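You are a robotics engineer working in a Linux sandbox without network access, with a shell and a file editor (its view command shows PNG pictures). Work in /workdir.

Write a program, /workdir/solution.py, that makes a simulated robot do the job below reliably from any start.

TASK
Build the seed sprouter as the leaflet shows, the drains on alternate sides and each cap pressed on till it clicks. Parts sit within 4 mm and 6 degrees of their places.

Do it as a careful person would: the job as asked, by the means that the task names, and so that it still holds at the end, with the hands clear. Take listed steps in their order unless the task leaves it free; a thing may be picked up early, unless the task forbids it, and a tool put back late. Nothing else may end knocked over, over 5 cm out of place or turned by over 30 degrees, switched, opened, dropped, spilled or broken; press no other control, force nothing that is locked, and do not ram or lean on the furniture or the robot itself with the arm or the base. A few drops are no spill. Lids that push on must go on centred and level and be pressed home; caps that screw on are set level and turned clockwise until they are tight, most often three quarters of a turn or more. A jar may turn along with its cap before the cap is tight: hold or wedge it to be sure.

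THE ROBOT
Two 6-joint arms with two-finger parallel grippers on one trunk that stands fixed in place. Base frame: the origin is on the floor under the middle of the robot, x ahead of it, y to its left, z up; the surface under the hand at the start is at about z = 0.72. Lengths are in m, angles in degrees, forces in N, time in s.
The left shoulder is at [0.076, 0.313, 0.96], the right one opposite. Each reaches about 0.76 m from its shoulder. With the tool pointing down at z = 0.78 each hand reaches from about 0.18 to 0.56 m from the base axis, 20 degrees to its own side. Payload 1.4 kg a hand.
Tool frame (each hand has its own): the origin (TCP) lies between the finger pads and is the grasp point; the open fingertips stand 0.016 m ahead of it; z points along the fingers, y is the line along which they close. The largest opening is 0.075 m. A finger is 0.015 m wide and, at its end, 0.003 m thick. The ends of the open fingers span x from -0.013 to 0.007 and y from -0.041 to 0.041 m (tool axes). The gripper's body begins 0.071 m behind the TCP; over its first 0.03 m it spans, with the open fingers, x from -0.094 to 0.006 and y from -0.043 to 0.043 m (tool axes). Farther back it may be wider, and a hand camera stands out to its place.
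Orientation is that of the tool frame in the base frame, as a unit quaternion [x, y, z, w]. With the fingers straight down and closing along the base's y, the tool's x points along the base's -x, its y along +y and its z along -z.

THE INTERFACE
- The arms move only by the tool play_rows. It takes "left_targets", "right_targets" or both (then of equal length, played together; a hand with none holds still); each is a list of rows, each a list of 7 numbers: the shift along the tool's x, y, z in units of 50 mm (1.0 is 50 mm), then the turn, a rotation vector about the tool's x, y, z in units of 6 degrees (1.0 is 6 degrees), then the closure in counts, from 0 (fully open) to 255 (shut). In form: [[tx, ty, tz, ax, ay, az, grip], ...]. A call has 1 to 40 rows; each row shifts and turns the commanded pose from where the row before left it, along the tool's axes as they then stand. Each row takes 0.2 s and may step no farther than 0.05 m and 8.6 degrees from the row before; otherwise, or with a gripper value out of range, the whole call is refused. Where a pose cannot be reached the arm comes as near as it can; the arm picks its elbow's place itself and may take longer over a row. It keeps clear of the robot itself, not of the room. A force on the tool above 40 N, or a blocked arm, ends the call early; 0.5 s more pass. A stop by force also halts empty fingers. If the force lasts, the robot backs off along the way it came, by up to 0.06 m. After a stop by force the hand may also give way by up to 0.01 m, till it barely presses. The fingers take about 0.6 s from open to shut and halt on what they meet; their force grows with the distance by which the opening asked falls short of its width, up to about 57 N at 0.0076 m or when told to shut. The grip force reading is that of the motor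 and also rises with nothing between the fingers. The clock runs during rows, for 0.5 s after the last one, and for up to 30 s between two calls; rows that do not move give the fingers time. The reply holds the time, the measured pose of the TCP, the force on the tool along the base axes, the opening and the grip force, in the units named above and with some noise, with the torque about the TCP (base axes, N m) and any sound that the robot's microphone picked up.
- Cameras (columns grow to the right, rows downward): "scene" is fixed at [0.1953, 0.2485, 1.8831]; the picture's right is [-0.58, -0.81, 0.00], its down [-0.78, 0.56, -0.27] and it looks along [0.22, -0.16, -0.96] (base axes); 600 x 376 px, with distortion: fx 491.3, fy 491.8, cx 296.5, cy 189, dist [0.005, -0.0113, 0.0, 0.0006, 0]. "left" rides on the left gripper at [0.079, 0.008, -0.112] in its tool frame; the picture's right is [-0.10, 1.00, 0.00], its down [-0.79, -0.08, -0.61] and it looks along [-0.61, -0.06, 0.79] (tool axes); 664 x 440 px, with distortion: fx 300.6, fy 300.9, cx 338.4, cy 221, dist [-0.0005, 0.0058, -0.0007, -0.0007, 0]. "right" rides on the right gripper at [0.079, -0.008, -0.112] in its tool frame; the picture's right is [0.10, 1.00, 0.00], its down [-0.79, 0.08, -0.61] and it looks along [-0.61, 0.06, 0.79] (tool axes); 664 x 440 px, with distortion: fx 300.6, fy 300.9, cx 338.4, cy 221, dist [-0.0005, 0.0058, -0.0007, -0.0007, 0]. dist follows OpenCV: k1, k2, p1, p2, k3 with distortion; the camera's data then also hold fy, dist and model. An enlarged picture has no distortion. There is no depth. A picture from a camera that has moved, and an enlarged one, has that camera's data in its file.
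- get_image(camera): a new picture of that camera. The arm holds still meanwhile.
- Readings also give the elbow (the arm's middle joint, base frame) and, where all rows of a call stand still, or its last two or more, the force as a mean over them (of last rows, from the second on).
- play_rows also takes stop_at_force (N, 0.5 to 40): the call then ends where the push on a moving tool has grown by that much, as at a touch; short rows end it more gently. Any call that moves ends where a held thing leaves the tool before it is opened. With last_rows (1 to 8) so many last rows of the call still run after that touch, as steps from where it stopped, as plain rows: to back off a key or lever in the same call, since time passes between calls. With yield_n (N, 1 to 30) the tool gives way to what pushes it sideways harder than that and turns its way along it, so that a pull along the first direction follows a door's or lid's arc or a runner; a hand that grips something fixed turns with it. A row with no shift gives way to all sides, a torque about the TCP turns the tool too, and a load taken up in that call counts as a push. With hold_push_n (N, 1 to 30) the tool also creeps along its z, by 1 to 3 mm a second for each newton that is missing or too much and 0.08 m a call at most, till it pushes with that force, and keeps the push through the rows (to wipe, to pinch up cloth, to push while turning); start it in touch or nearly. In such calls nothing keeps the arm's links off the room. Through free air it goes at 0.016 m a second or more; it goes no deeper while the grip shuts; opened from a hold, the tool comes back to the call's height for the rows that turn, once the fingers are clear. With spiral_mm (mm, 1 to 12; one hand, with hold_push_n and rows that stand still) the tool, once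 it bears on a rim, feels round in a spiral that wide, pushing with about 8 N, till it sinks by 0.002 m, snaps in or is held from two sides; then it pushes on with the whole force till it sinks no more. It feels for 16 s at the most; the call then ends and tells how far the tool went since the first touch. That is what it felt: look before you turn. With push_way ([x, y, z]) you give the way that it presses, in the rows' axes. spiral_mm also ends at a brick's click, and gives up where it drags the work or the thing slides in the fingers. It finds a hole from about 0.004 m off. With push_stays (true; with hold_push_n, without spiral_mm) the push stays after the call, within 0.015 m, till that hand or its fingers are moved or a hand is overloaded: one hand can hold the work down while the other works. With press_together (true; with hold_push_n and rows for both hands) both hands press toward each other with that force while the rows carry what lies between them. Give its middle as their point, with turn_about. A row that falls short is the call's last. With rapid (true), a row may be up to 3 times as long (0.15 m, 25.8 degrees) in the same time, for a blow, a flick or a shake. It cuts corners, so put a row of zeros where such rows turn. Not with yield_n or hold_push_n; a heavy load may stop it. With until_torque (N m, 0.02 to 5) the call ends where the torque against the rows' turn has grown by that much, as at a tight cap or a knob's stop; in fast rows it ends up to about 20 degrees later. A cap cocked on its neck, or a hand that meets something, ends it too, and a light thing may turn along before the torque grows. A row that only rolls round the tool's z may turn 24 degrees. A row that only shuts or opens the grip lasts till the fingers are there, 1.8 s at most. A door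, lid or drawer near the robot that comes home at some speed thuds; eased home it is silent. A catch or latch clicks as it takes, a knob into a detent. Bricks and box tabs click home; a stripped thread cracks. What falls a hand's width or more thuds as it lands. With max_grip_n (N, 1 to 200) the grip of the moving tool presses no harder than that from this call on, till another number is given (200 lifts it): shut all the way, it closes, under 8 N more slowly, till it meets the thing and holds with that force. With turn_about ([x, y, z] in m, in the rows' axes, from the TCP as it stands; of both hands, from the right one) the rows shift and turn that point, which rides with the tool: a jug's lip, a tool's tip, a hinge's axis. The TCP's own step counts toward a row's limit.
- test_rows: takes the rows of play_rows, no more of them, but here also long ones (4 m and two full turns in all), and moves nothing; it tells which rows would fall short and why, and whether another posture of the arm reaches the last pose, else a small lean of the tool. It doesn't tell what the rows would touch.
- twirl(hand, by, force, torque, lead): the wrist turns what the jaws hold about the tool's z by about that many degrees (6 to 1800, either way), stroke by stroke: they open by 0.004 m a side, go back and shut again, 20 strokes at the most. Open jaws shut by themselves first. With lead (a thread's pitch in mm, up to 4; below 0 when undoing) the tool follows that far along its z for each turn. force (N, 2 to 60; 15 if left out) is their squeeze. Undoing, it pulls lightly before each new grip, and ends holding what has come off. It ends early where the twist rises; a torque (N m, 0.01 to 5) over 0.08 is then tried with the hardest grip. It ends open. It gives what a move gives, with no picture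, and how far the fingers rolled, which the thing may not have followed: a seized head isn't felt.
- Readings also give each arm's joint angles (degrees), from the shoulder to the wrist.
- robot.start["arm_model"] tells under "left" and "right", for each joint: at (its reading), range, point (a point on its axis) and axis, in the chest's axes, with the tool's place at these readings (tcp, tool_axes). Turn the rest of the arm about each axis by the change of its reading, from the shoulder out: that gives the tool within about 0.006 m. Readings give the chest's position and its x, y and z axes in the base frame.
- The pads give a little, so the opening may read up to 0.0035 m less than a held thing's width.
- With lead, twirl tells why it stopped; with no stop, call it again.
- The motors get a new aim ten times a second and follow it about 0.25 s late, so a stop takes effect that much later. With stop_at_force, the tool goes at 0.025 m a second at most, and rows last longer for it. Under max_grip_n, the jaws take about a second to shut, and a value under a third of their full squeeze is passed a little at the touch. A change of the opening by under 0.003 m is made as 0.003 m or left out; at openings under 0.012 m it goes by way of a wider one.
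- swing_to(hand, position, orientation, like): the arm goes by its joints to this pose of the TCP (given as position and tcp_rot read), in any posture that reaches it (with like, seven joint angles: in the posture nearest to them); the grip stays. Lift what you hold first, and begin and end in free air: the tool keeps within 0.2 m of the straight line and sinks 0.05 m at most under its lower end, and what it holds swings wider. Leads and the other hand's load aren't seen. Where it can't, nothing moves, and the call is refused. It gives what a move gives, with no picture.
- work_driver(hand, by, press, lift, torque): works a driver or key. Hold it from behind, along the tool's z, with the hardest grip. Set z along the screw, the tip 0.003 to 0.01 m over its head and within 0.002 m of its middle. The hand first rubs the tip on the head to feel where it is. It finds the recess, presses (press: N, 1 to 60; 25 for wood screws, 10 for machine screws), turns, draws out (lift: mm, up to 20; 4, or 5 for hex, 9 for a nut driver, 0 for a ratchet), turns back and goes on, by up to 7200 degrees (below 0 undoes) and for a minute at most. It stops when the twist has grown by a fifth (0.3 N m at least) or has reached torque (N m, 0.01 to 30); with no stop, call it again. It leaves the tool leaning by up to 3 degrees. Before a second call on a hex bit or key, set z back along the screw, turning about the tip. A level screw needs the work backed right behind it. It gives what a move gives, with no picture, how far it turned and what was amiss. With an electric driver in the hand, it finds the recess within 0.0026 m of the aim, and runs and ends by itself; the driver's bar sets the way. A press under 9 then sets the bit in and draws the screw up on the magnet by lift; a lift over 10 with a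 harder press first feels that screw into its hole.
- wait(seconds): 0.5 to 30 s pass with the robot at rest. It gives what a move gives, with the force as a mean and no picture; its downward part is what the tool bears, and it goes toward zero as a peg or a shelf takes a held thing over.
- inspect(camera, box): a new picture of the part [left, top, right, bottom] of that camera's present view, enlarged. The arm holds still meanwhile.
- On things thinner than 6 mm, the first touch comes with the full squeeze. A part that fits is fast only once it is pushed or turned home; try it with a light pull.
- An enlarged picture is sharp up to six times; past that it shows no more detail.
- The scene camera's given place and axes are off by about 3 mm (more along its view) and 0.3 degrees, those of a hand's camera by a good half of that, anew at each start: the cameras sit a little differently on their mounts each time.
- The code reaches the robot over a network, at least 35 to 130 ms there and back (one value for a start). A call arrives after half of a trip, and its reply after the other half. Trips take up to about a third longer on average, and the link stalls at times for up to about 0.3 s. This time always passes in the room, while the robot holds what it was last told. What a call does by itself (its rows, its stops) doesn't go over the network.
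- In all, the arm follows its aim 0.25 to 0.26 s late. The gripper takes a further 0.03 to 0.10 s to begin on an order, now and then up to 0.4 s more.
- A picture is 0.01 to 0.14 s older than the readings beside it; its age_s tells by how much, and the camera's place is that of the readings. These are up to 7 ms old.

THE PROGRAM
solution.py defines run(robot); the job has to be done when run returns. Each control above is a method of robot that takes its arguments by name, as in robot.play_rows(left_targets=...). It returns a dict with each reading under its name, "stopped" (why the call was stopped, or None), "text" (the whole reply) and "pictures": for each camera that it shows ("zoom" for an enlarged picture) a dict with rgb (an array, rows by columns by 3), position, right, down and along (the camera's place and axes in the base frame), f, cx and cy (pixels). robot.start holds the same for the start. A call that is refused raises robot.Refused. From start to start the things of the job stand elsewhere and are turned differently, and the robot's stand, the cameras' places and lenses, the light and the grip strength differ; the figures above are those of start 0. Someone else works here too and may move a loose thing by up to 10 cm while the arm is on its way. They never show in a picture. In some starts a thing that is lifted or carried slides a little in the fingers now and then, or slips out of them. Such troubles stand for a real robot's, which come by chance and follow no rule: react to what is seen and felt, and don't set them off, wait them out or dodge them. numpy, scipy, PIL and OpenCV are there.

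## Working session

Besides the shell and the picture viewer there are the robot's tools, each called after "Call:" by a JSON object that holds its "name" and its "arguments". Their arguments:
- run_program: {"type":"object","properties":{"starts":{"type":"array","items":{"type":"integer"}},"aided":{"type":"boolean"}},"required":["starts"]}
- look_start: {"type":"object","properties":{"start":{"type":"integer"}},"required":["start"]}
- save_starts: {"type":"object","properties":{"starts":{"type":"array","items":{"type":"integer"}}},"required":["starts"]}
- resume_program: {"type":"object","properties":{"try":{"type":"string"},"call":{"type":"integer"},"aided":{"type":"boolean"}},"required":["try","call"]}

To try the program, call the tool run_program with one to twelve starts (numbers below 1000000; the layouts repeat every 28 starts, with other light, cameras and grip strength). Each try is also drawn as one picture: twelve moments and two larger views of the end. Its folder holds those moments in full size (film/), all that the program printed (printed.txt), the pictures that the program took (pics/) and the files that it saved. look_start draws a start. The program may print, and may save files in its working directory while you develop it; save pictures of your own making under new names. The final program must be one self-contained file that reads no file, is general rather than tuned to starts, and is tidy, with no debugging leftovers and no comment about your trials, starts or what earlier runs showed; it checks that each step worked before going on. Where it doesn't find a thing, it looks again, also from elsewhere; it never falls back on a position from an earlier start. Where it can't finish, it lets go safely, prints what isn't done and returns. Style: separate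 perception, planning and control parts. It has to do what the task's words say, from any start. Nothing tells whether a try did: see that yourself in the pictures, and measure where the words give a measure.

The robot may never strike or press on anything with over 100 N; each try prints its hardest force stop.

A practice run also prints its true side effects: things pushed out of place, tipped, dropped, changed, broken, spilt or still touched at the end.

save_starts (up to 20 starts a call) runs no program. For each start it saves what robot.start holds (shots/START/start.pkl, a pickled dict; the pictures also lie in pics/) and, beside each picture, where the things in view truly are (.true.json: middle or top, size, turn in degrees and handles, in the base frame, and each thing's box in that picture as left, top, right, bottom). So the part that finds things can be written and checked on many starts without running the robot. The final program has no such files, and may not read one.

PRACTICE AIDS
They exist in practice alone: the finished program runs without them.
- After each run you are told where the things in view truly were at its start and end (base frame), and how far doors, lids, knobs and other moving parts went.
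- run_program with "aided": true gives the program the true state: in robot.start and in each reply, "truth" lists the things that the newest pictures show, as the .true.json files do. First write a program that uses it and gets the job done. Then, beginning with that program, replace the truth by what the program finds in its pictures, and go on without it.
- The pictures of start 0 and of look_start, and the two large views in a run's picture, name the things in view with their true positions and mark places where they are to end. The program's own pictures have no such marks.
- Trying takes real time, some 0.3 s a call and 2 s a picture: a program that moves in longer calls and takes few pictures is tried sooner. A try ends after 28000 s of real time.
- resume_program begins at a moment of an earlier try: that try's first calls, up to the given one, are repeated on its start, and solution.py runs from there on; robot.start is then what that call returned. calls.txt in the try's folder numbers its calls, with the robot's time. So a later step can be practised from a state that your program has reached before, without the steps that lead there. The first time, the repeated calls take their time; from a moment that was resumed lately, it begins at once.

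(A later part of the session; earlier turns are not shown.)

```bash
cd /workdir; ls; wc -l dev/p[0-9]*_*.py
```

```text
build.sh
dev
last.sh
pics
runs
shots
solution.py
start0
tmp
tools.py
tr.sh
  445 dev/p1_geometry.py
  227 dev/p2_fit.py
  100 dev/p3_find.py
  343 dev/p4_world.py
  382 dev/p5_plan.py
  104 dev/p6_motion.py
  394 dev/p7_job.py
 1995 total
```

```bash
cd /workdir; cat dev/p1_geometry.py
```

```text
"""Builds the seed sprouter: dish, three seed trays, water tray, lid, dividers and caps.

The file has four parts. Geometry holds the parts' and the gripper's measures. Perception finds
the parts in pictures and fits their edges. Planning chooses grasps and paths. Control moves the
arms, checks each step and runs the job.
"""
import copy
import functools
import itertools
import math

import cv2
import numpy as np
from scipy.linalg import block_diag
from scipy.spatial import ConvexHull, cKDTree
from scipy.spatial.transform import Rotation

# ======================================================================================
# Geometry
# ======================================================================================

MM = 0.001
DEG = math.pi / 180
TABLE = 0.72
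HANDS = ("left", "right")
UP = np.array([0.0, 0.0, 1.0])


def rot(vector):
    return cv2.Rodrigues(np.array(vector, float))[0]


def rotvec(matrix):
    return Rotation.from_matrix(matrix).as_rotvec()


def rot_z(angle):
    c, s = math.cos(angle), math.sin(angle)
    return np.array([[c, -s, 0.0], [s, c, 0.0], [0.0, 0.0, 1.0]])


def rot_y(angle):
    c, s = math.cos(angle), math.sin(angle)
    return np.array([[c, 0.0, s], [0.0, 1.0, 0.0], [-s, 0.0, c]])


def pose(turn=None, place=(0.0, 0.0, 0.0)):
    result = np.eye(4)
    if turn is not None:
        result[:3, :3] = turn
    result[:3, 3] = place
    return result


def inverse(frame):
    return pose(frame[:3, :3].T, -frame[:3, :3].T @ frame[:3, 3])


def apply(frame, points):
    """Points carried by a frame, or by each of an array of frames."""
    if frame.ndim == 2:
        return np.asarray(points, float) @ frame[:3, :3].T + frame[:3, 3]
    return points @ frame[:, :3, :3].transpose(0, 2, 1) + frame[:, None, :3, 3]


def shifted(frame, shift):
    result = frame.copy()
    result[..., :3, 3] += shift
    return result


def nudged(frame, step):
    """The frame after a step (shift, rotation vector) in base axes about its own origin."""
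    return pose(rot(step[3:]) @ frame[:3, :3], frame[:3, 3] + step[:3])


def step_between(start, end):
    """The step for which nudged(start, step) is end."""
    return np.r_[end[:3, 3] - start[:3, 3], rotvec(end[:3, :3] @ start[:3, :3].T)]


def upright(x, y, z, yaw=0.0):
    return pose(rot_z(yaw), (x, y, z))


def yaw_of(frame):
    return math.atan2(frame[1, 0] - frame[0, 1], frame[0, 0] + frame[1, 1])


def tilt_of(frame):
    return math.acos(min(1.0, max(-1.0, frame[2, 2])))


def levelled(frame, z=None):
    return upright(frame[0, 3], frame[1, 3], frame[2, 3] if z is None else z, yaw_of(frame))


def wrap(angle, period=2 * math.pi):
    return (angle + period / 2) % period - period / 2


def length(vector):
    return float(np.linalg.norm(vector))


def skew(v):
    return np.array([[0.0, -v[2], v[1]], [v[2], 0.0, -v[0]], [-v[1], v[0], 0.0]])


def tool_pose(place, heading, lean=0.0):
    """Fingers down, camera on the side opposite to the heading, tips leaning toward the heading."""
    return pose(rot_z(heading) @ rot_y(-lean) @ np.diag([-1.0, 1.0, -1.0]), place)


def spread(shift, turn):
    """Covariance of a step from its standard deviations (one number or three for each half)."""
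    return np.diag(np.r_[np.ones(3) * shift, np.ones(3) * turn] ** 2)


def lever(origin, point):
    """Turns a step of a body, taken about origin, into the same step taken about point."""
    result = np.eye(6)
    result[:3, 3:] = -skew(np.asarray(point) - origin)
    return result


class Box:
    def __init__(self, low, high):
        self.low, self.high = np.array(low) * MM, np.array(high) * MM

    def crossing(self, points, ways):
        """Where along the rays they enter and leave the box."""
        ways = np.where(np.abs(ways) < 1e-9, 1e-9, ways)
        a, b = (self.low + 0.2 * MM - points) / ways, (self.high - 0.2 * MM - points) / ways
        return np.minimum(a, b).max(1), np.maximum(a, b).min(1)

    def distance(self, points):
        over = np.maximum(self.low - points, points - self.high)
        return np.linalg.norm(np.maximum(over, 0), axis=-1) + np.minimum(over.max(-1), 0)


class Cylinder:
    """Upright, with its axis at x = offset."""

    def __init__(self, radius, bottom, top, offset=0.0):
        self.radius, self.bottom, self.top = radius * MM, bottom * MM, top * MM
        self.axis = np.array([offset * MM, 0.0])

    def crossing(self, points, ways):
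        p, d = points[:, :2] - self.axis, ways[:, :2]
        a, b = (d * d).sum(1) + 1e-12, (p * d).sum(1)
        square = b * b - a * ((p * p).sum(1) - (self.radius - 0.2 * MM) ** 2)
        root = np.sqrt(np.maximum(square, 0))
        rise = np.where(np.abs(ways[:, 2]) < 1e-9, 1e-9, ways[:, 2])
        u, v = (self.bottom + 0.2 * MM - points[:, 2]) / rise, (self.top - 0.2 * MM - points[:, 2]) / rise
        return np.maximum((-b - root) / a, np.minimum(u, v)), np.minimum((-b + root) / a, np.maximum(u, v))

    def distance(self, points):
        out = np.linalg.norm(points[..., :2] - self.axis, axis=-1) - self.radius
        over = np.maximum(self.bottom - points[..., 2], points[..., 2] - self.top)
        return np.hypot(np.maximum(out, 0), np.maximum(over, 0)) + np.minimum(np.maximum(out, over), 0)


MAIN, MINOR, RING = 0, 1, 2


class Shape:
    """A part's solids and the edges that show in pictures. Measures in mm, origin under its middle.

    The period is the turn after which the part looks the same again; 0 for a round part.
    """

    def __init__(self, name, colour, size, solids, period=360):
        self.name, self.colour, self.solids = name, colour, solids
        self.period = period * DEG
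        self.size = np.array(size) * MM
        self.middle = np.array([0.0, 0.0, self.size[2] / 2])
        self.corners = np.array(list(itertools.product((-0.5, 0.5), (-0.5, 0.5), (0, 1)))) * self.size
        self.points, self.tangents, self.kinds = np.zeros((0, 3)), np.zeros((0, 3)), np.zeros(0, int)
        self.outlines = []

    def add(self, points, tangents, kind):
        self.points = np.vstack([self.points, points * MM])
        self.tangents = np.vstack([self.tangents, tangents])
        self.kinds = np.r_[self.kinds, np.broadcast_to(kind, len(points))]

    def line(self, start, end, count, kind=MAIN):
        start, way = np.array(start, float), np.subtract(end, start)
        share = (np.arange(count)[:, None] + 0.5) / count
        self.add(start + share * way, np.tile(way / length(way), (count, 1)), kind)

    def rectangle(self, half_x, half_y, z, count, kind=MAIN):
        for sign in (-1, 1):
            self.line((sign * half_x, 2 - half_y, z), (sign * half_x, half_y - 2, z), count, kind)
            self.line((2 - half_x, sign * half_y, z), (half_x - 2, sign * half_y, z), count, kind)

    def circle(self, radius, z, count, kind=MAIN, offset=0.0, within=np.inf):
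        angle = np.arange(count) * 2 * math.pi / count
        points = np.c_[offset + radius * np.cos(angle), radius * np.sin(angle), np.full(count, z)]
        keep = np.abs(points[:, :2]).max(1) < within
        self.add(points[keep], np.c_[-np.sin(angle), np.cos(angle), 0 * angle][keep], kind)

    def edges(self, eye):
        """Points, tangents and kinds of the edges, with the round sides' outlines as seen from eye."""
        points, tangents, kinds = [self.points], [self.tangents], [self.kinds]
        for side, count, kind in self.outlines:
            way = eye[:2] - side.axis
            if length(way) > 1.5 * side.radius:
                heights = np.linspace(side.bottom + MM, side.top - MM, count)
                for sign in (-1, 1):
                    angle = math.atan2(way[1], way[0]) + sign * math.acos(side.radius / length(way))
                    foot = side.axis + side.radius * np.array([math.cos(angle), math.sin(angle)])
                    points.append(np.c_[np.tile(foot, (count, 1)), heights])
                    tangents.append(np.tile(UP, (count, 1)))
                    kinds.append(np.full(count, kind))
        return np.vstack(points), np.vstack(tangents), np.concatenate(kinds)

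    def hides(self, points, eye, behind=False):
        """Which points (in the part's frame) the part hides from the eye, or with behind also backs."""
        hidden = np.zeros(len(points), bool)
        for solid in self.solids:
            enter, leave = solid.crossing(points, eye - points)
            hidden |= np.minimum(leave, 1.0) > np.maximum(enter, -10.0 * behind) + 1e-6
        return hidden

    def distance(self, points):
        return np.min([solid.distance(points) for solid in self.solids], axis=0)


OUTER, INNER, FOOT, FLOOR, RIM, DRAIN = 65.0, 62.0, 7.0, 11.0, 42.0, 33.0
HOLDER_SLOTS = (-40, 0, 40)


def walls(bottom, top):
    """Four walls that stop short of the rounded corners."""
    half = OUTER - 1.8
    return [box for low, high in ((-OUTER, -INNER), (INNER, OUTER))
            for box in (Box((low, -half, bottom + 0.5), (high, half, top)), Box((-half, low, bottom + 0.5), (half, high, top)))]


def add_rim(shape, bottom, top):
    shape.rectangle(OUTER - 0.1, OUTER - 0.1, top - 0.1, 22)
    shape.rectangle(INNER, INNER, top - 0.1, 22)
    shape.rectangle(OUTER - 0.1, OUTER - 0.1, bottom + 0.5, 12, MINOR)
    for x, y in itertools.product((0.9 - OUTER, OUTER - 0.9), repeat=2):
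        shape.line((x, y, bottom + 3), (x, y, top - 3), 5, MINOR)


def tray_shape(name, colour, ribs):
    solids = walls(FOOT, RIM) + [Box((-INNER, -INNER, FOOT + 0.5), (INNER, INNER, FLOOR)), Cylinder(5, FLOOR, 22, DRAIN)]
    if ribs:
        solids += [Box((-6, 54, FLOOR), (6, INNER, 32)), Box((-6, -INNER, FLOOR), (6, -54, 32))]
    shape = Shape(name, colour, (130, 130, RIM), solids)
    add_rim(shape, FOOT, RIM)
    shape.circle(3.0, 23.5, 12, MINOR, DRAIN)
    for ring in range(11):
        shape.circle(11.7 + 7.31 * ring, FLOOR + 0.5, 24 + 4 * ring, RING, DRAIN, within=58)
    return shape


def dish_shape():
    shape = Shape("drip dish", "white", (130, 130, 46), walls(0, 46) + [Box((-INNER, -INNER, 0.5), (INNER, INNER, 3))], 90)
    add_rim(shape, 0, 46)
    shape.rectangle(INNER, INNER, 3, 8, MINOR)
    return shape


def lid_shape():
    knob, nipple = Cylinder(16, FLOOR, 29.5), Cylinder(7, 30, 39)
    shape = Shape("lid", "white", (130, 130, 40), [Box((-OUTER, -OUTER, FOOT + 0.4), (OUTER, OUTER, FLOOR)), knob, nipple], 90)
    shape.rectangle(OUTER - 0.1, OUTER - 0.1, FLOOR - 0.1, 26)
    shape.rectangle(OUTER - 0.1, OUTER - 0.1, FOOT + 0.4, 16, MINOR)
    shape.circle(16, FLOOR, 32, MINOR)
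    shape.circle(16, 29.5, 32, MINOR)
    shape.circle(7, 39, 16, MINOR)
    shape.outlines = [(knob, 8, MINOR), (nipple, 4, MINOR)]
    return shape


def cap_shape(name, colour, radius, height):
    side = Cylinder(radius, 0, height - 1.5)
    shape = Shape(name, colour, (2 * radius, 2 * radius, height), [side, Cylinder(radius - 1.5, 0, height)], 0)
    shape.circle(radius, 0, 48)
    shape.circle(radius - 1.5, height, 36)
    shape.outlines = [(side, 12, MAIN)]
    return shape


def divider_shape():
    shape = Shape("divider", "white", (3, 122, 22), [Box((-1.5, -61, 0.3), (1.5, 61, 21.8))], 180)
    for sign in (-1, 1):
        shape.line((sign * 1.5, -59, 21.8), (sign * 1.5, 59, 21.8), 44)
        shape.line((sign * 1.5, -59, 0.3), (sign * 1.5, 59, 0.3), 28, MINOR)
        for z in (0, 22):
            shape.line((-0.6, sign * 61, z), (0.6, sign * 61, z), 3, MINOR)
        for x in (-1.5, 1.5):
            shape.line((x, sign * 61, 2), (x, sign * 61, 20), 8, MINOR)
    return shape


@functools.lru_cache(maxsize=None)
def holder_shape(slots):
    """The wooden holder with dividers standing in these slots."""
    solids = [Box((-58, -45, 0), (58, 45, 8))]
    solids += [Box((x - 6, y - 6, 8), (x + 6, y + 6, 17)) for x in HOLDER_SLOTS for y in (-36, 36)]
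    solids += [Box((x - 1.5, -61, 8.3), (x + 1.5, 61, 29.8)) for x in slots]
    shape = Shape("divider holder", "wood", (116, 122, 30), solids, period=180)
    shape.slots = slots
    shape.rectangle(58, 45, 8, 24)
    shape.rectangle(58, 45, 0, 16, MINOR)
    for x in slots:
        shape.add(DIVIDER.points / MM + (x, 0, 8), DIVIDER.tangents, DIVIDER.kinds)
    return shape


SEED_TRAY = tray_shape("seed tray", "green", ribs=True)
WATER_TRAY = tray_shape("water tray", "blue", ribs=False)
DISH, LID, DIVIDER = dish_shape(), lid_shape(), divider_shape()
SIPHON_CAP, VENT_CAP = cap_shape("siphon cap", "red", 9.5, 20), cap_shape("vent cap", "yellow", 14, 16)
TRAYS, CAPS = (SEED_TRAY, WATER_TRAY), (SIPHON_CAP, VENT_CAP)
TOWER = Shape("finished sprouter", None, (130, 130, 206), [Box((-OUTER, -OUTER, 0), (OUTER, OUTER, 190)), Cylinder(16, 0, 206)])
STAND = Shape("stand", None, (360, 900, 1400), [Box((-100, -440, 785), (168, 440, 862)), Cylinder(45, 0, 1400, -30)])

# A finger's sections in the tool frame: z, the least and the greatest x, and its thickness (mm).
FINGER = ((16, -4, 6, 3), (0, -13, 6.5, 6), (-30, -33, 7, 17), (-48, -58, 7, 24), (-60, -92, 7, 29), (-71, -94, 7, 29))
# The gripper's body as boxes (mm) with their frames in the tool frame: slide, motor, stalk and camera.
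BODY = (((-94, -48, -101), (8, 48, -66), pose()), ((-76, -32, -200), (-12, 32, -101), pose()),
        ((-12, -20, -136), (80, 20, -107), pose()),
        ((-13, -21, -26), (13, 21, 0), pose(rot_y(-37.6 * DEG), (0.079, 0, -0.112))))
WIDEST = 75 * MM
PADS, FINGERTIP = np.array([0, 0, 8]) * MM, np.array([6, 0, 16]) * MM


def gripper_hulls(opening):
    """The fingers and the body as corner points of convex pieces in the tool frame."""
    hulls = []
    for sign in (-1, 1):
        for sections in zip(FINGER, FINGER[1:]):
            hulls.append(np.array([(x * MM, sign * (opening / 2 + y * MM), z * MM)
                                   for z, low, high, thick in sections for x in (low, high) for y in (0, thick)]))
    return hulls + [apply(frame, np.array(list(itertools.product(*zip(low, high)))) * MM) for low, high, frame in BODY]


def skin(corners, spacing, faces):
    """Points on the edges, or on the faces too, of one of the gripper's pieces."""
    block = corners.reshape(2, 2, 2, 3)
    counts = [2 + int(np.linalg.norm(np.diff(block, axis=axis), axis=-1).max() / spacing) for axis in range(3)]
    shares = np.array(list(itertools.product(*(np.linspace(0, 1, count) for count in counts))))
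    shares = shares[(shares % 1 == 0).sum(1) >= (1 if faces else 2)]
    return np.einsum("na,nb,nc,abcd->nd", *(np.c_[1 - share, share] for share in shares.T), block)


@functools.lru_cache(maxsize=None)
def gripper_cloud(opening):
    """Points that cover the gripper in the tool frame, and the room that each needs round it."""
    hulls = gripper_hulls(opening)
    pieces = [(skin(hull, 3.5 * MM if hull[:, 2].min() > -35 * MM else 10 * MM, False), 0.0) for hull in hulls[:-len(BODY)]]
    pieces += [(skin(hull, 18 * MM, True), 3 * MM) for hull in hulls[-len(BODY):]]
    return np.vstack([points for points, _ in pieces]), np.concatenate([np.full(len(points), room) for points, room in pieces])


class Arm:
    """An arm's kinematics. Its joints: swing, shoulder, elbow and wrist pitch, side tilt, and roll.

    The methods take one pose or posture, or arrays of them.
    """

    SHOULDER, UPPER, FORE, WRIST = 0.02, 0.264, 0.2523, 0.0737
    TOOL = np.array([0.044, 0.0, 0.1666])
    LOW = np.array([-100, -85, 20.5, -74, -88, -118]) * DEG
    HIGH = np.array([100, 115, 158, 101.8, 88, 118]) * DEG
    STIFFNESS = np.array([170.0, 400.0, 380.0, 11.0, 13.0, 13.0])

    def __init__(self, hand):
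        self.side = 1 if hand == "left" else -1
        self.base = np.array([0.06, 0.3 * self.side, 0.96])

    def solve(self, tools):
        """The joints for tool poses. Out of reach, the elbow's bend comes out below zero."""
        turn = tools[..., :3, :3]
        wrist = tools[..., :3, 3] - turn @ self.TOOL - self.base
        swing = np.arctan2(wrist[..., 1], wrist[..., 0])
        c, s = np.cos(swing)[..., None], np.sin(swing)[..., None]
        ahead, across = c * turn[..., 0, :] + s * turn[..., 1, :], c * turn[..., 1, :] - s * turn[..., 0, :]
        pitch = np.arctan2(ahead[..., 2], turn[..., 2, 2]) % (2 * math.pi)
        out = np.hypot(wrist[..., 0], wrist[..., 1]) - self.SHOULDER - self.WRIST * np.sin(pitch)
        up = wrist[..., 2] - self.WRIST * np.cos(pitch)
        cosine = (out ** 2 + up ** 2 - self.UPPER ** 2 - self.FORE ** 2) / (2 * self.UPPER * self.FORE)
        elbow = np.arccos(np.clip(cosine, -1, 1))
        shoulder = np.arctan2(out, up) - np.arctan2(self.FORE * np.sin(elbow), self.UPPER + self.FORE * np.cos(elbow))
        return np.stack([swing, shoulder, elbow - np.maximum(cosine - 1, 0), pitch - shoulder - elbow,
                         -np.arcsin(np.clip(across[..., 2], -1, 1)), np.arctan2(across[..., 0], across[..., 1])], -1)

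    def slack(self, joints):
        """How far the joint nearest to its limit is from it."""
        return np.minimum(joints - self.LOW, self.HIGH - joints).min(-1)

    def chain(self, joints):
        """The tool's pose, and a point and the direction of each joint's axis."""
        swing, side, roll = joints[..., 0], joints[..., 4, None], joints[..., 5, None]
        outward = np.stack([np.cos(swing), np.sin(swing), 0 * swing], -1)
        normal = np.cross(UP, outward)
        pitches = np.cumsum(joints[..., 1:4], -1)[..., None]
        links = np.sin(pitches) * outward[..., None, :] + np.cos(pitches) * UP
        points = [self.base + 0 * outward, self.base + self.SHOULDER * outward]
        for index, size in enumerate((self.UPPER, self.FORE, self.WRIST)):
            points.append(points[-1] + size * links[..., index, :])
        hinge = np.cross(normal, links[..., 2, :])
        along = np.cos(side) * links[..., 2, :] - np.sin(side) * normal
        x = np.cos(roll) * hinge + np.sin(roll) * np.cross(along, hinge)
        tools = np.zeros(joints.shape[:-1] + (4, 4))
        tools[..., :3, :3] = np.stack([x, np.cross(along, x), along], -1)
        tools[..., :3, 3] = points[-1] + tools[..., :3, :3] @ self.TOOL
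        tools[..., 3, 3] = 1
        return tools, np.stack(points + points[-1:], -2), np.stack([UP + 0 * outward, normal, normal, normal, hinge, along], -2)

    def jacobian(self, joints):
        """The tool's step for a small turn of each joint."""
        tool, points, axes = self.chain(joints)
        return np.vstack([np.cross(axes, tool[:3, 3] - points).T, axes.T])

    def straining(self, tool, force):
        """The aim that makes the soft joints put this force on what holds the tool at this pose."""
        joints = self.solve(tool)
        return self.chain(joints + force @ self.jacobian(joints)[:3] / self.STIFFNESS)[0]

    def hulls(self, joints):
        """The links as corner points of convex pieces."""
        balls, ways = self.balls(joints), 0.8 * LINK_RADIUS * np.vstack([np.eye(3), -np.eye(3)])
        return [np.vstack([a + ways, b + ways]) for a, b in zip(balls, balls[1:])]

    def balls(self, joints):
        """Centres of balls of LINK_RADIUS that cover the links from the elbow to the wrist's motors."""
        _, points, axes = self.chain(joints)
        shoulder, elbow, knuckle, wrist = (points[..., index, :] for index in range(1, 5))
        centres = [(shoulder + 2 * elbow) / 3] + [elbow + share * (knuckle - elbow) for share in np.linspace(0, 1, 6)]
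        return np.stack(centres + [wrist, wrist - 0.06 * axes[..., 4, :]], -2)


def other_hand(hand):
    return HANDS[1 - HANDS.index(hand)]


LINK_RADIUS = 0.045
ARMS = {hand: Arm(hand) for hand in HANDS}
```

```bash
cd /workdir; cat dev/p2_fit.py dev/p3_find.py
```

```text
# ======================================================================================
# Perception
# ======================================================================================


# Each colour's range of hue (degrees), saturation and value.
COLOURS = {"red": ((-22, 14), (0.45, 1), (0.2, 1)), "yellow": ((36, 64), (0.5, 1), (0.4, 1)),
           "wood": ((16, 46), (0.33, 0.9), (0.12, 0.85)), "green": ((72, 150), (0.35, 1), (0.1, 1)),
           "blue": ((190, 230), (0.4, 1), (0.15, 1)), "white": ((-30, 330), (0, 0.22), (0.35, 1))}


def to_hsv(rgb):
    hsv = cv2.cvtColor(np.clip(rgb, 0, 1).astype(np.float32), cv2.COLOR_RGB2HSV)
    hsv[..., 0] = (hsv[..., 0] + 30) % 360 - 30
    return hsv


def resemblance(tones, colour):
    """From 0 to 1: how well these tones pass for the colour, in shade or sheen too."""
    if colour == "wood":
        return np.maximum(resemblance(tones, "yellow"), resemblance(tones, "white"))
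    hue, saturation, value = np.moveaxis(to_hsv(tones ** 2), -1, 0)
    if colour == "white":
        return np.clip((0.5 - saturation) / 0.15, 0, 1) * np.clip((value - 0.12) / 0.1, 0, 1)
    low, high = COLOURS[colour][0]
    return np.clip((saturation - 0.12) / 0.13, 0, 1) * (hue > low - 20) * (hue < high + 15)


class Picture:
    """A camera's view: its lens, the best guess of its true pose, its pixels, and what the grippers hide."""

    def __init__(self, data, camera):
        self.camera = camera
        self.rgb = np.asarray(data["rgb"])
        self.height, self.width = self.rgb.shape[:2]
        u, _, v = np.linalg.svd(np.column_stack([data["right"], data["down"], data["along"]]))
        self.read_pose = pose(u @ v, data["position"])
        self.pose = self.read_pose
        self.focal = np.array([data["f"], data.get("fy", data["f"])], float)
        self.centre = np.array([data["cx"], data["cy"]], float) - 0.5
        self.lens = np.array(data.get("dist", np.zeros(5)), float)
        self.tones = cv2.GaussianBlur(np.sqrt(self.rgb.astype(np.float32) / 255), (0, 0), 0.6)
        self.hidden = np.zeros((self.height, self.width), np.uint8)

    def moved(self, frame):
        """The same lens at another pose, to foresee what it would show."""
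        view = copy.copy(self)
        view.pose, view.hidden = frame, np.zeros_like(self.hidden)
        return view

    @property
    def eye(self):
        return self.pose[:3, 3]

    def project(self, points):
        local = apply(inverse(self.pose), points)
        depth = np.maximum(local[..., 2], 5 * MM)
        x, y = local[..., 0] / depth, local[..., 1] / depth
        k1, k2, p1, p2, k3 = self.lens
        r = np.minimum(x * x + y * y, 3.0)
        gain = 1 + r * (k1 + r * (k2 + r * k3))
        return np.stack([x * gain + p2 * r + 2 * (p1 * x * y + p2 * x * x) * (r < 3),
                         y * gain + p1 * r + 2 * (p2 * x * y + p1 * y * y) * (r < 3)], -1) * self.focal + self.centre

    def rays(self, pixels):
        plain = (np.asarray(pixels, float).reshape(-1, 1, 2) - self.centre) / self.focal
        plain = cv2.undistortPoints(plain, np.eye(3), self.lens).reshape(-1, 2)
        ways = np.c_[plain, np.ones(len(plain))] @ self.pose[:3, :3].T
        return ways / np.linalg.norm(ways, axis=1)[:, None]

    def on_level(self, pixels, z):
        ways = self.rays(pixels)
        return self.eye + ways * ((z - self.eye[2]) / np.minimum(ways[:, 2], -0.02))[:, None]

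    def shows(self, pixels, border=3):
        column, row = np.round(np.clip(pixels, -1, 1e4)).astype(int).T
        inside = (column >= border) & (column < self.width - border) & (row >= border) & (row < self.height - border)
        return inside & (self.hidden[np.clip(row, 0, self.height - 1), np.clip(column, 0, self.width - 1)] == 0)

    def hide(self, hulls, margin):
        """Marks convex bodies (corner points in the base frame), grown by the margin, as hiding."""
        for corners in hulls:
            depth = apply(inverse(self.pose), corners)[:, 2]
            if depth.min() > 15 * MM:
                outline = cv2.convexHull(np.clip(self.project(corners), -5000, 5000).round().astype(np.int32))
                cv2.fillConvexPoly(self.hidden, outline, 1)
                cv2.polylines(self.hidden, [outline], True, 1, max(1, int(2 * margin * self.focal[0] / depth.mean())))


def sample(image, pixels):
    pixels = pixels.astype(np.float32)
    return cv2.remap(image, pixels[..., 0], pixels[..., 1], cv2.INTER_LINEAR, borderMode=cv2.BORDER_REPLICATE)


def visible_edges(picture, shape, frame, others=()):
    """The part's edge points (base frame) that should show, with their tangents and kinds."""
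    eye = apply(inverse(frame), picture.eye)
    points, tangents, kinds = shape.edges(eye)
    keep = ~shape.hides(points, eye)
    points = apply(frame, points)
    for other, other_frame in others:
        back = inverse(other_frame)
        keep &= ~other.hides(apply(back, points), apply(back, picture.eye))
    keep &= picture.shows(picture.project(points)) & ((points - picture.eye) @ picture.pose[:3, 2] > 20 * MM)
    return points[keep], tangents[keep] @ frame[:3, :3].T, kinds[keep]


class EdgeEvidence:
    """For each visible edge point of a part: the picture's edges across it, and how a step moves it."""

    CANDIDATES = 5

    def __init__(self, picture, shape, frame, doubt, others):
        points, tangents, self.kinds = visible_edges(picture, shape, frame, others)
        self.count = len(points)
        if not self.count:
            return
        pixels = picture.project(points)
        along = picture.project(points + 0.1 * MM * tangents) - pixels
        along /= np.linalg.norm(along, axis=1)[:, None] + 1e-12
        across = np.c_[-along[:, 1], along[:, 0]]
        slope = np.stack([((picture.project(points + 0.01 * MM * axis) - pixels) * across).sum(1) / (0.01 * MM)
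                          for axis in np.eye(3)], 1)
        self.jacobian = np.c_[slope, np.cross(points - frame[:3, 3], slope)]
        sway = np.sqrt(np.einsum("ni,ij,nj->n", self.jacobian, doubt, self.jacobian))
        per_mm = float(np.median(np.linalg.norm(slope, axis=1))) * MM
        self.grain = max(1.0, per_mm / 3.5)
        self.reach = float(np.clip(2.5 * np.percentile(sway, 80), 4, 45 * self.grain))
        self.jacobian /= self.grain
        self.worth = np.where(self.kinds == MAIN, 1.0, 0.6)
        back, aside = inverse(frame), slope / np.linalg.norm(slope, axis=1)[:, None] * 0.8 * MM
        covered = [shape.hides(apply(back, points + way * aside), apply(back, picture.eye), behind=True) for way in (-1, 1)]
        self._find_candidates(picture, pixels, along, across, per_mm, covered, shape.colour)

    def _find_candidates(self, picture, pixels, along, across, per_mm, covered, colour):
        gap = int(round(2 * self.grain))
        width = max(3, int(round(2.2 * per_mm)))
        pad = max(gap, width)
        offsets = np.arange(-int(2 * self.reach) - pad, int(2 * self.reach) + pad + 1) * 0.5
        line = pixels[:, None] + across[:, None] * offsets[None, :, None]
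        profile = np.mean([sample(picture.tones, line + along[:, None] * a) for a in (-3, -1.5, 0, 1.5, 3)], axis=0)
        size = len(offsets)

        def part(shift):
            return profile[:, pad + shift:size - pad + shift]

        response = np.linalg.norm(part(gap) - part(-gap), axis=2)
        groove = np.minimum(part(width).sum(2), part(-width).sum(2)) - part(0).sum(2)
        smooth = (part(width) + part(-width)).sum(2) / 2 - part(0).sum(2)
        ring = self.kinds == RING
        response[ring] = np.maximum(smooth, 0)[ring]
        peaks = np.zeros_like(response)
        peaks[:, 1:-1] = response[:, 1:-1] * ((response[:, 1:-1] > response[:, :-2]) & (response[:, 1:-1] >= response[:, 2:]))
        peaks[ring] *= (groove > 0.3 * smooth)[ring]
        coloured = resemblance(profile, colour)
        tint = np.maximum(covered[0][:, None] * coloured[:, :-2 * pad], covered[1][:, None] * coloured[:, 2 * pad:])
        tint = np.where((covered[0] | covered[1])[:, None], 0.4 + 0.6 * tint, 1.0).astype(np.float32)
        best = np.clip(np.argsort(-peaks * tint, axis=1)[:, :self.CANDIDATES], 1, peaks.shape[1] - 2)
        rows = np.arange(len(peaks))[:, None]
        before, at, after = response[rows, best - 1], response[rows, best], response[rows, best + 1]
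        fine = np.clip(0.5 * (before - after) / np.minimum(before - 2 * at + after, -1e-9), -0.5, 0.5)
        self.offsets = offsets[pad + best] + 0.5 * fine
        strength = peaks[rows, best] ** 2
        found = pixels[:, None] + across[:, None] * self.offsets[..., None]
        shown = picture.shows(found.reshape(-1, 2), 1).reshape(best.shape)
        self.weights = strength / (strength + 0.016 ** 2) * tint[rows, best] * shown
        self.offsets = (self.offsets / self.grain).astype(np.float32)

    def likeness(self, steps, width, stride=1):
        """For each step, edge point and candidate: how well they agree."""
        moved = (steps @ self.jacobian[::stride].T).astype(np.float32)
        miss = self.offsets[None, ::stride] - moved[:, :, None]
        return self.weights[::stride] * np.exp(-0.5 * np.minimum((miss / width) ** 2, 40))

    def gain(self, steps, width, stride):
        return 0.25 * stride * np.log(self.likeness(steps, width, stride).max(2) + 0.25) @ self.worth[::stride]

    def normal_equations(self, steps, width):
        like = self.likeness(steps, width)
        share = like / (like.sum(2, keepdims=True) + 0.15) * (self.worth / (4 * max(width, 0.7) ** 2))[:, None]
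        return (self.jacobian.T * share.sum(2)[:, None]) @ self.jacobian, (share * self.offsets).sum(2) @ self.jacobian


class Fit:
    """A fitted pose, what the picture tells of it, and the share of each kind of edge that was found.

    Information and pull are the two sides of the normal equations for the step from the guess.
    """

    def __init__(self, guess, frame, information, pull, kinds, support):
        self.guess, self.frame, self.information, self.pull = guess, frame, information, pull
        self.seen = int((kinds == MAIN).sum())
        self.main, self.minor, self.rings = (float(support[kinds == kind].mean()) if (kinds == kind).sum() > 5 else 0.0
                                             for kind in (MAIN, MINOR, RING))


def fit_edges(picture, shape, guess, doubt, others=()):
    """Fits the part's pose to the edges in the picture. Doubt is the covariance of the guess."""
    belief = np.linalg.inv(doubt)
    frame, search = guess, doubt
    result = Fit(guess, guess, np.zeros((6, 6)), np.zeros(6), np.zeros(0), np.zeros(0))
    for turn in range(3):
        evidence = EdgeEvidence(picture, shape, frame, search, others)
        if evidence.count < 12:
            break
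        home, reach = step_between(frame, guess), evidence.reach / evidence.grain

        def merit(steps, width, stride=1):
            away = steps - home
            return evidence.gain(steps, width, stride) - 0.5 * np.einsum("ki,ij,kj->k", away, belief, away)

        steps, widths = np.zeros((1, 6)), (1.2, 0.8, 0.6, 0.6)
        if turn == 0 and reach > 4.5:
            draws = np.random.default_rng(0).standard_normal((1500, 6)) * np.linspace(0.2, 1.1, 1500)[:, None]
            draws = draws @ np.linalg.cholesky(search).T
            coarse = max(1.5, reach / 7)
            ranked = np.argsort(-merit(draws, coarse, max(1, evidence.count // 130)))
            steps, widths = np.vstack([steps, draws[ranked[:15]]]), np.geomspace(coarse, 0.6, 12)
        for width in widths:
            information, pull = evidence.normal_equations(steps, width)
            steps = np.linalg.solve(information + belief, (pull + belief @ home)[..., None])[..., 0]
        best = int(np.argmax(merit(steps, 0.8)))
        frame = nudged(frame, steps[best])
        result = Fit(guess, frame, information[best], (information[best] + belief) @ step_between(guess, frame),
                     evidence.kinds, evidence.likeness(steps[best:best + 1], 1.0)[0].max(1))
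        search = np.linalg.inv(information[best] + belief)
    return result
TABLE_LOW, TABLE_HIGH = np.array([0.13, -0.62]), np.array([0.93, 0.80])


def colour_masks(picture):
    """Where each colour shows, once the camera's cast is taken out."""
    rgb = cv2.GaussianBlur(picture.rgb.astype(np.float32) / 255, (0, 0), 0.6)
    grey = rgb[(rgb.min(2) > 0.72 * rgb.max(2)) & (rgb.min(2) > 0.3)]
    if len(grey) > 2000:
        cast = np.median(grey, axis=0)
        rgb = rgb * (cast.mean() / cast)
    hsv = to_hsv(rgb)
    return {name: cv2.inRange(hsv, *np.array(ranges, float).T) // 255 for name, ranges in COLOURS.items()}


class TopView:
    """A picture laid out on a level plane, with the direction and strength of its edges."""

    CELL = 2.5 * MM

    def __init__(self, picture, z):
        self.z = z
        grid = np.stack(np.meshgrid(*(np.arange(a, b, self.CELL) for a, b in zip(TABLE_LOW, TABLE_HIGH)), [z]), -1)[:, :, 0]
        self.pixels = picture.project(grid)
        ahead = (grid - picture.eye) @ picture.pose[:3, 2] > 30 * MM
        self.shown = (picture.shows(self.pixels.reshape(-1, 2)).reshape(ahead.shape) & ahead).astype(np.uint8)
        self.shown = cv2.erode(self.shown, np.ones((3, 3), np.uint8)).astype(np.float32)
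        top = cv2.GaussianBlur(sample(picture.tones, self.pixels), (0, 0), 0.5)
        dx, dy = (cv2.Sobel(top, cv2.CV_32F, a, 1 - a, scale=1 / 8) for a in (1, 0))
        xx, yy, xy = (dx * dx).sum(2), (dy * dy).sum(2), (dx * dy).sum(2)
        self.doubled = np.dstack([xx - yy, 2 * xy]) * (self.shown / (xx + yy + 0.012 ** 2))[..., None]

    def rectangles(self, half_x, half_y, count):
        """The best places for a rectangle of this size: (score, frame), best first."""
        height, width = self.shown.shape
        best, best_yaw = np.zeros((height, width), np.float32), np.zeros((height, width), np.float32)
        for yaw in np.arange(0, 90 if half_x == half_y else 180, 6) * DEG:
            score = self._score(yaw, half_x, half_y)
            best_yaw[score > best] = yaw
            best = np.maximum(best, score)
        best = cv2.GaussianBlur(best, (0, 0), 1.0)
        found = []
        for _ in range(count):
            _, score, _, (column, row) = cv2.minMaxLoc(best)
            found.append((score, upright(*(TABLE_LOW + self.CELL * np.array([column, row])), TABLE, best_yaw[row, column])))
            cv2.circle(best, (column, row), int(20 * MM / self.CELL), 0, -1)
        return found

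    def _score(self, yaw, half_x, half_y):
        height, width = self.shown.shape
        size = int(math.hypot(height, width))
        warp = cv2.getRotationMatrix2D((width / 2, height / 2), yaw / DEG, 1)
        warp[:, 2] += ((size - width) / 2, (size - height) / 2)
        aligned = self.doubled @ np.array([math.cos(2 * yaw), math.sin(2 * yaw)], np.float32)
        aligned, shown = (cv2.warpAffine(image, warp, (size, size)) for image in (aligned, self.shown))
        sides = []
        for sign, axis, across, along in ((1, 1, half_x, half_y), (-1, 0, half_y, half_x)):
            window = (1, int(1.8 * along / self.CELL))[::sign]
            share = cv2.blur(shown, window)
            line = (cv2.blur(np.maximum(sign * aligned, 0) ** 3, window) + 0.06) / (share + 0.2) * 1.2
            line = cv2.dilate(line, np.ones((1, 5)[::sign], np.uint8))
            sides += [np.roll(line, way * round(across / self.CELL), axis) for way in (-1, 1)]
        return cv2.warpAffine(np.prod(sides, axis=0) ** 0.25, warp, (width, height), flags=cv2.WARP_INVERSE_MAP)

    def share(self, mask, frame, half):
        """The share of a square's shown area that the mask covers."""
        steps = np.linspace(-half, half, 12)
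        points = apply(frame, np.stack(np.meshgrid(steps, steps, [0.0]), -1).reshape(-1, 3))
        cells = ((points[:, :2] - TABLE_LOW) / self.CELL)[None]
        shown = sample(self.shown, cells)
        return float((sample(mask, sample(self.pixels, cells)) * shown).sum() / (shown.sum() + 20))


def rectangle_sightings(picture, masks, shapes):
    """Where the larger parts may stand: (shape, pixel, height of that pixel's point, yaw), best first."""
    sightings = []
    for z, half_x, half_y, colours, least in ((44, 64, 64, ("green", "blue", "white"), 0.5), (9, 65, 65, ("white",), 0.5),
                                              (8, 58, 45, ("wood",), 0.25)):
        group = [s for s in shapes if s.colour in colours and s is not DIVIDER and (s.size[2] > 41 * MM) == (z > 40)]
        if group:
            view = TopView(picture, TABLE + z * MM)
            for score, frame in view.rectangles(half_x * MM, half_y * MM, 12):
                pixel = picture.project(frame[:3, 3] + z * MM * UP)
                sightings += [(score, shape, pixel, z * MM, yaw_of(frame)) for shape in group
                              if score > 0.42 and view.share(masks[shape.colour], frame, 40 * MM) > least]
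    return [sighting[1:] for sighting in sorted(sightings, key=lambda sighting: -sighting[0])]


def cap_sightings(picture, masks, shapes):
    """Spots of a cap's colour and size, in the form of rectangle_sightings."""
    sightings = []
    for shape in (shape for shape in shapes if shape in CAPS):
        _, _, stats, centres = cv2.connectedComponentsWithStats(masks[shape.colour] & (1 - picture.hidden))
        for area, pixel in zip(stats[1:, cv2.CC_STAT_AREA], centres[1:]):
            place = picture.on_level(pixel, TABLE + shape.middle[2])[0]
            way = place - picture.eye
            slant = way @ picture.pose[:3, 2] / length(way)
            expected = shape.size[0] * shape.size[2] * 1.15 * (picture.focal[0] / length(way)) ** 2 / slant ** 3
            if 0.45 < area / expected < 1.7 and np.all((place[:2] > TABLE_LOW) & (place[:2] < TABLE_HIGH)):
                sightings.append((shape, pixel, shape.middle[2], 0.0))
    return sightings
```

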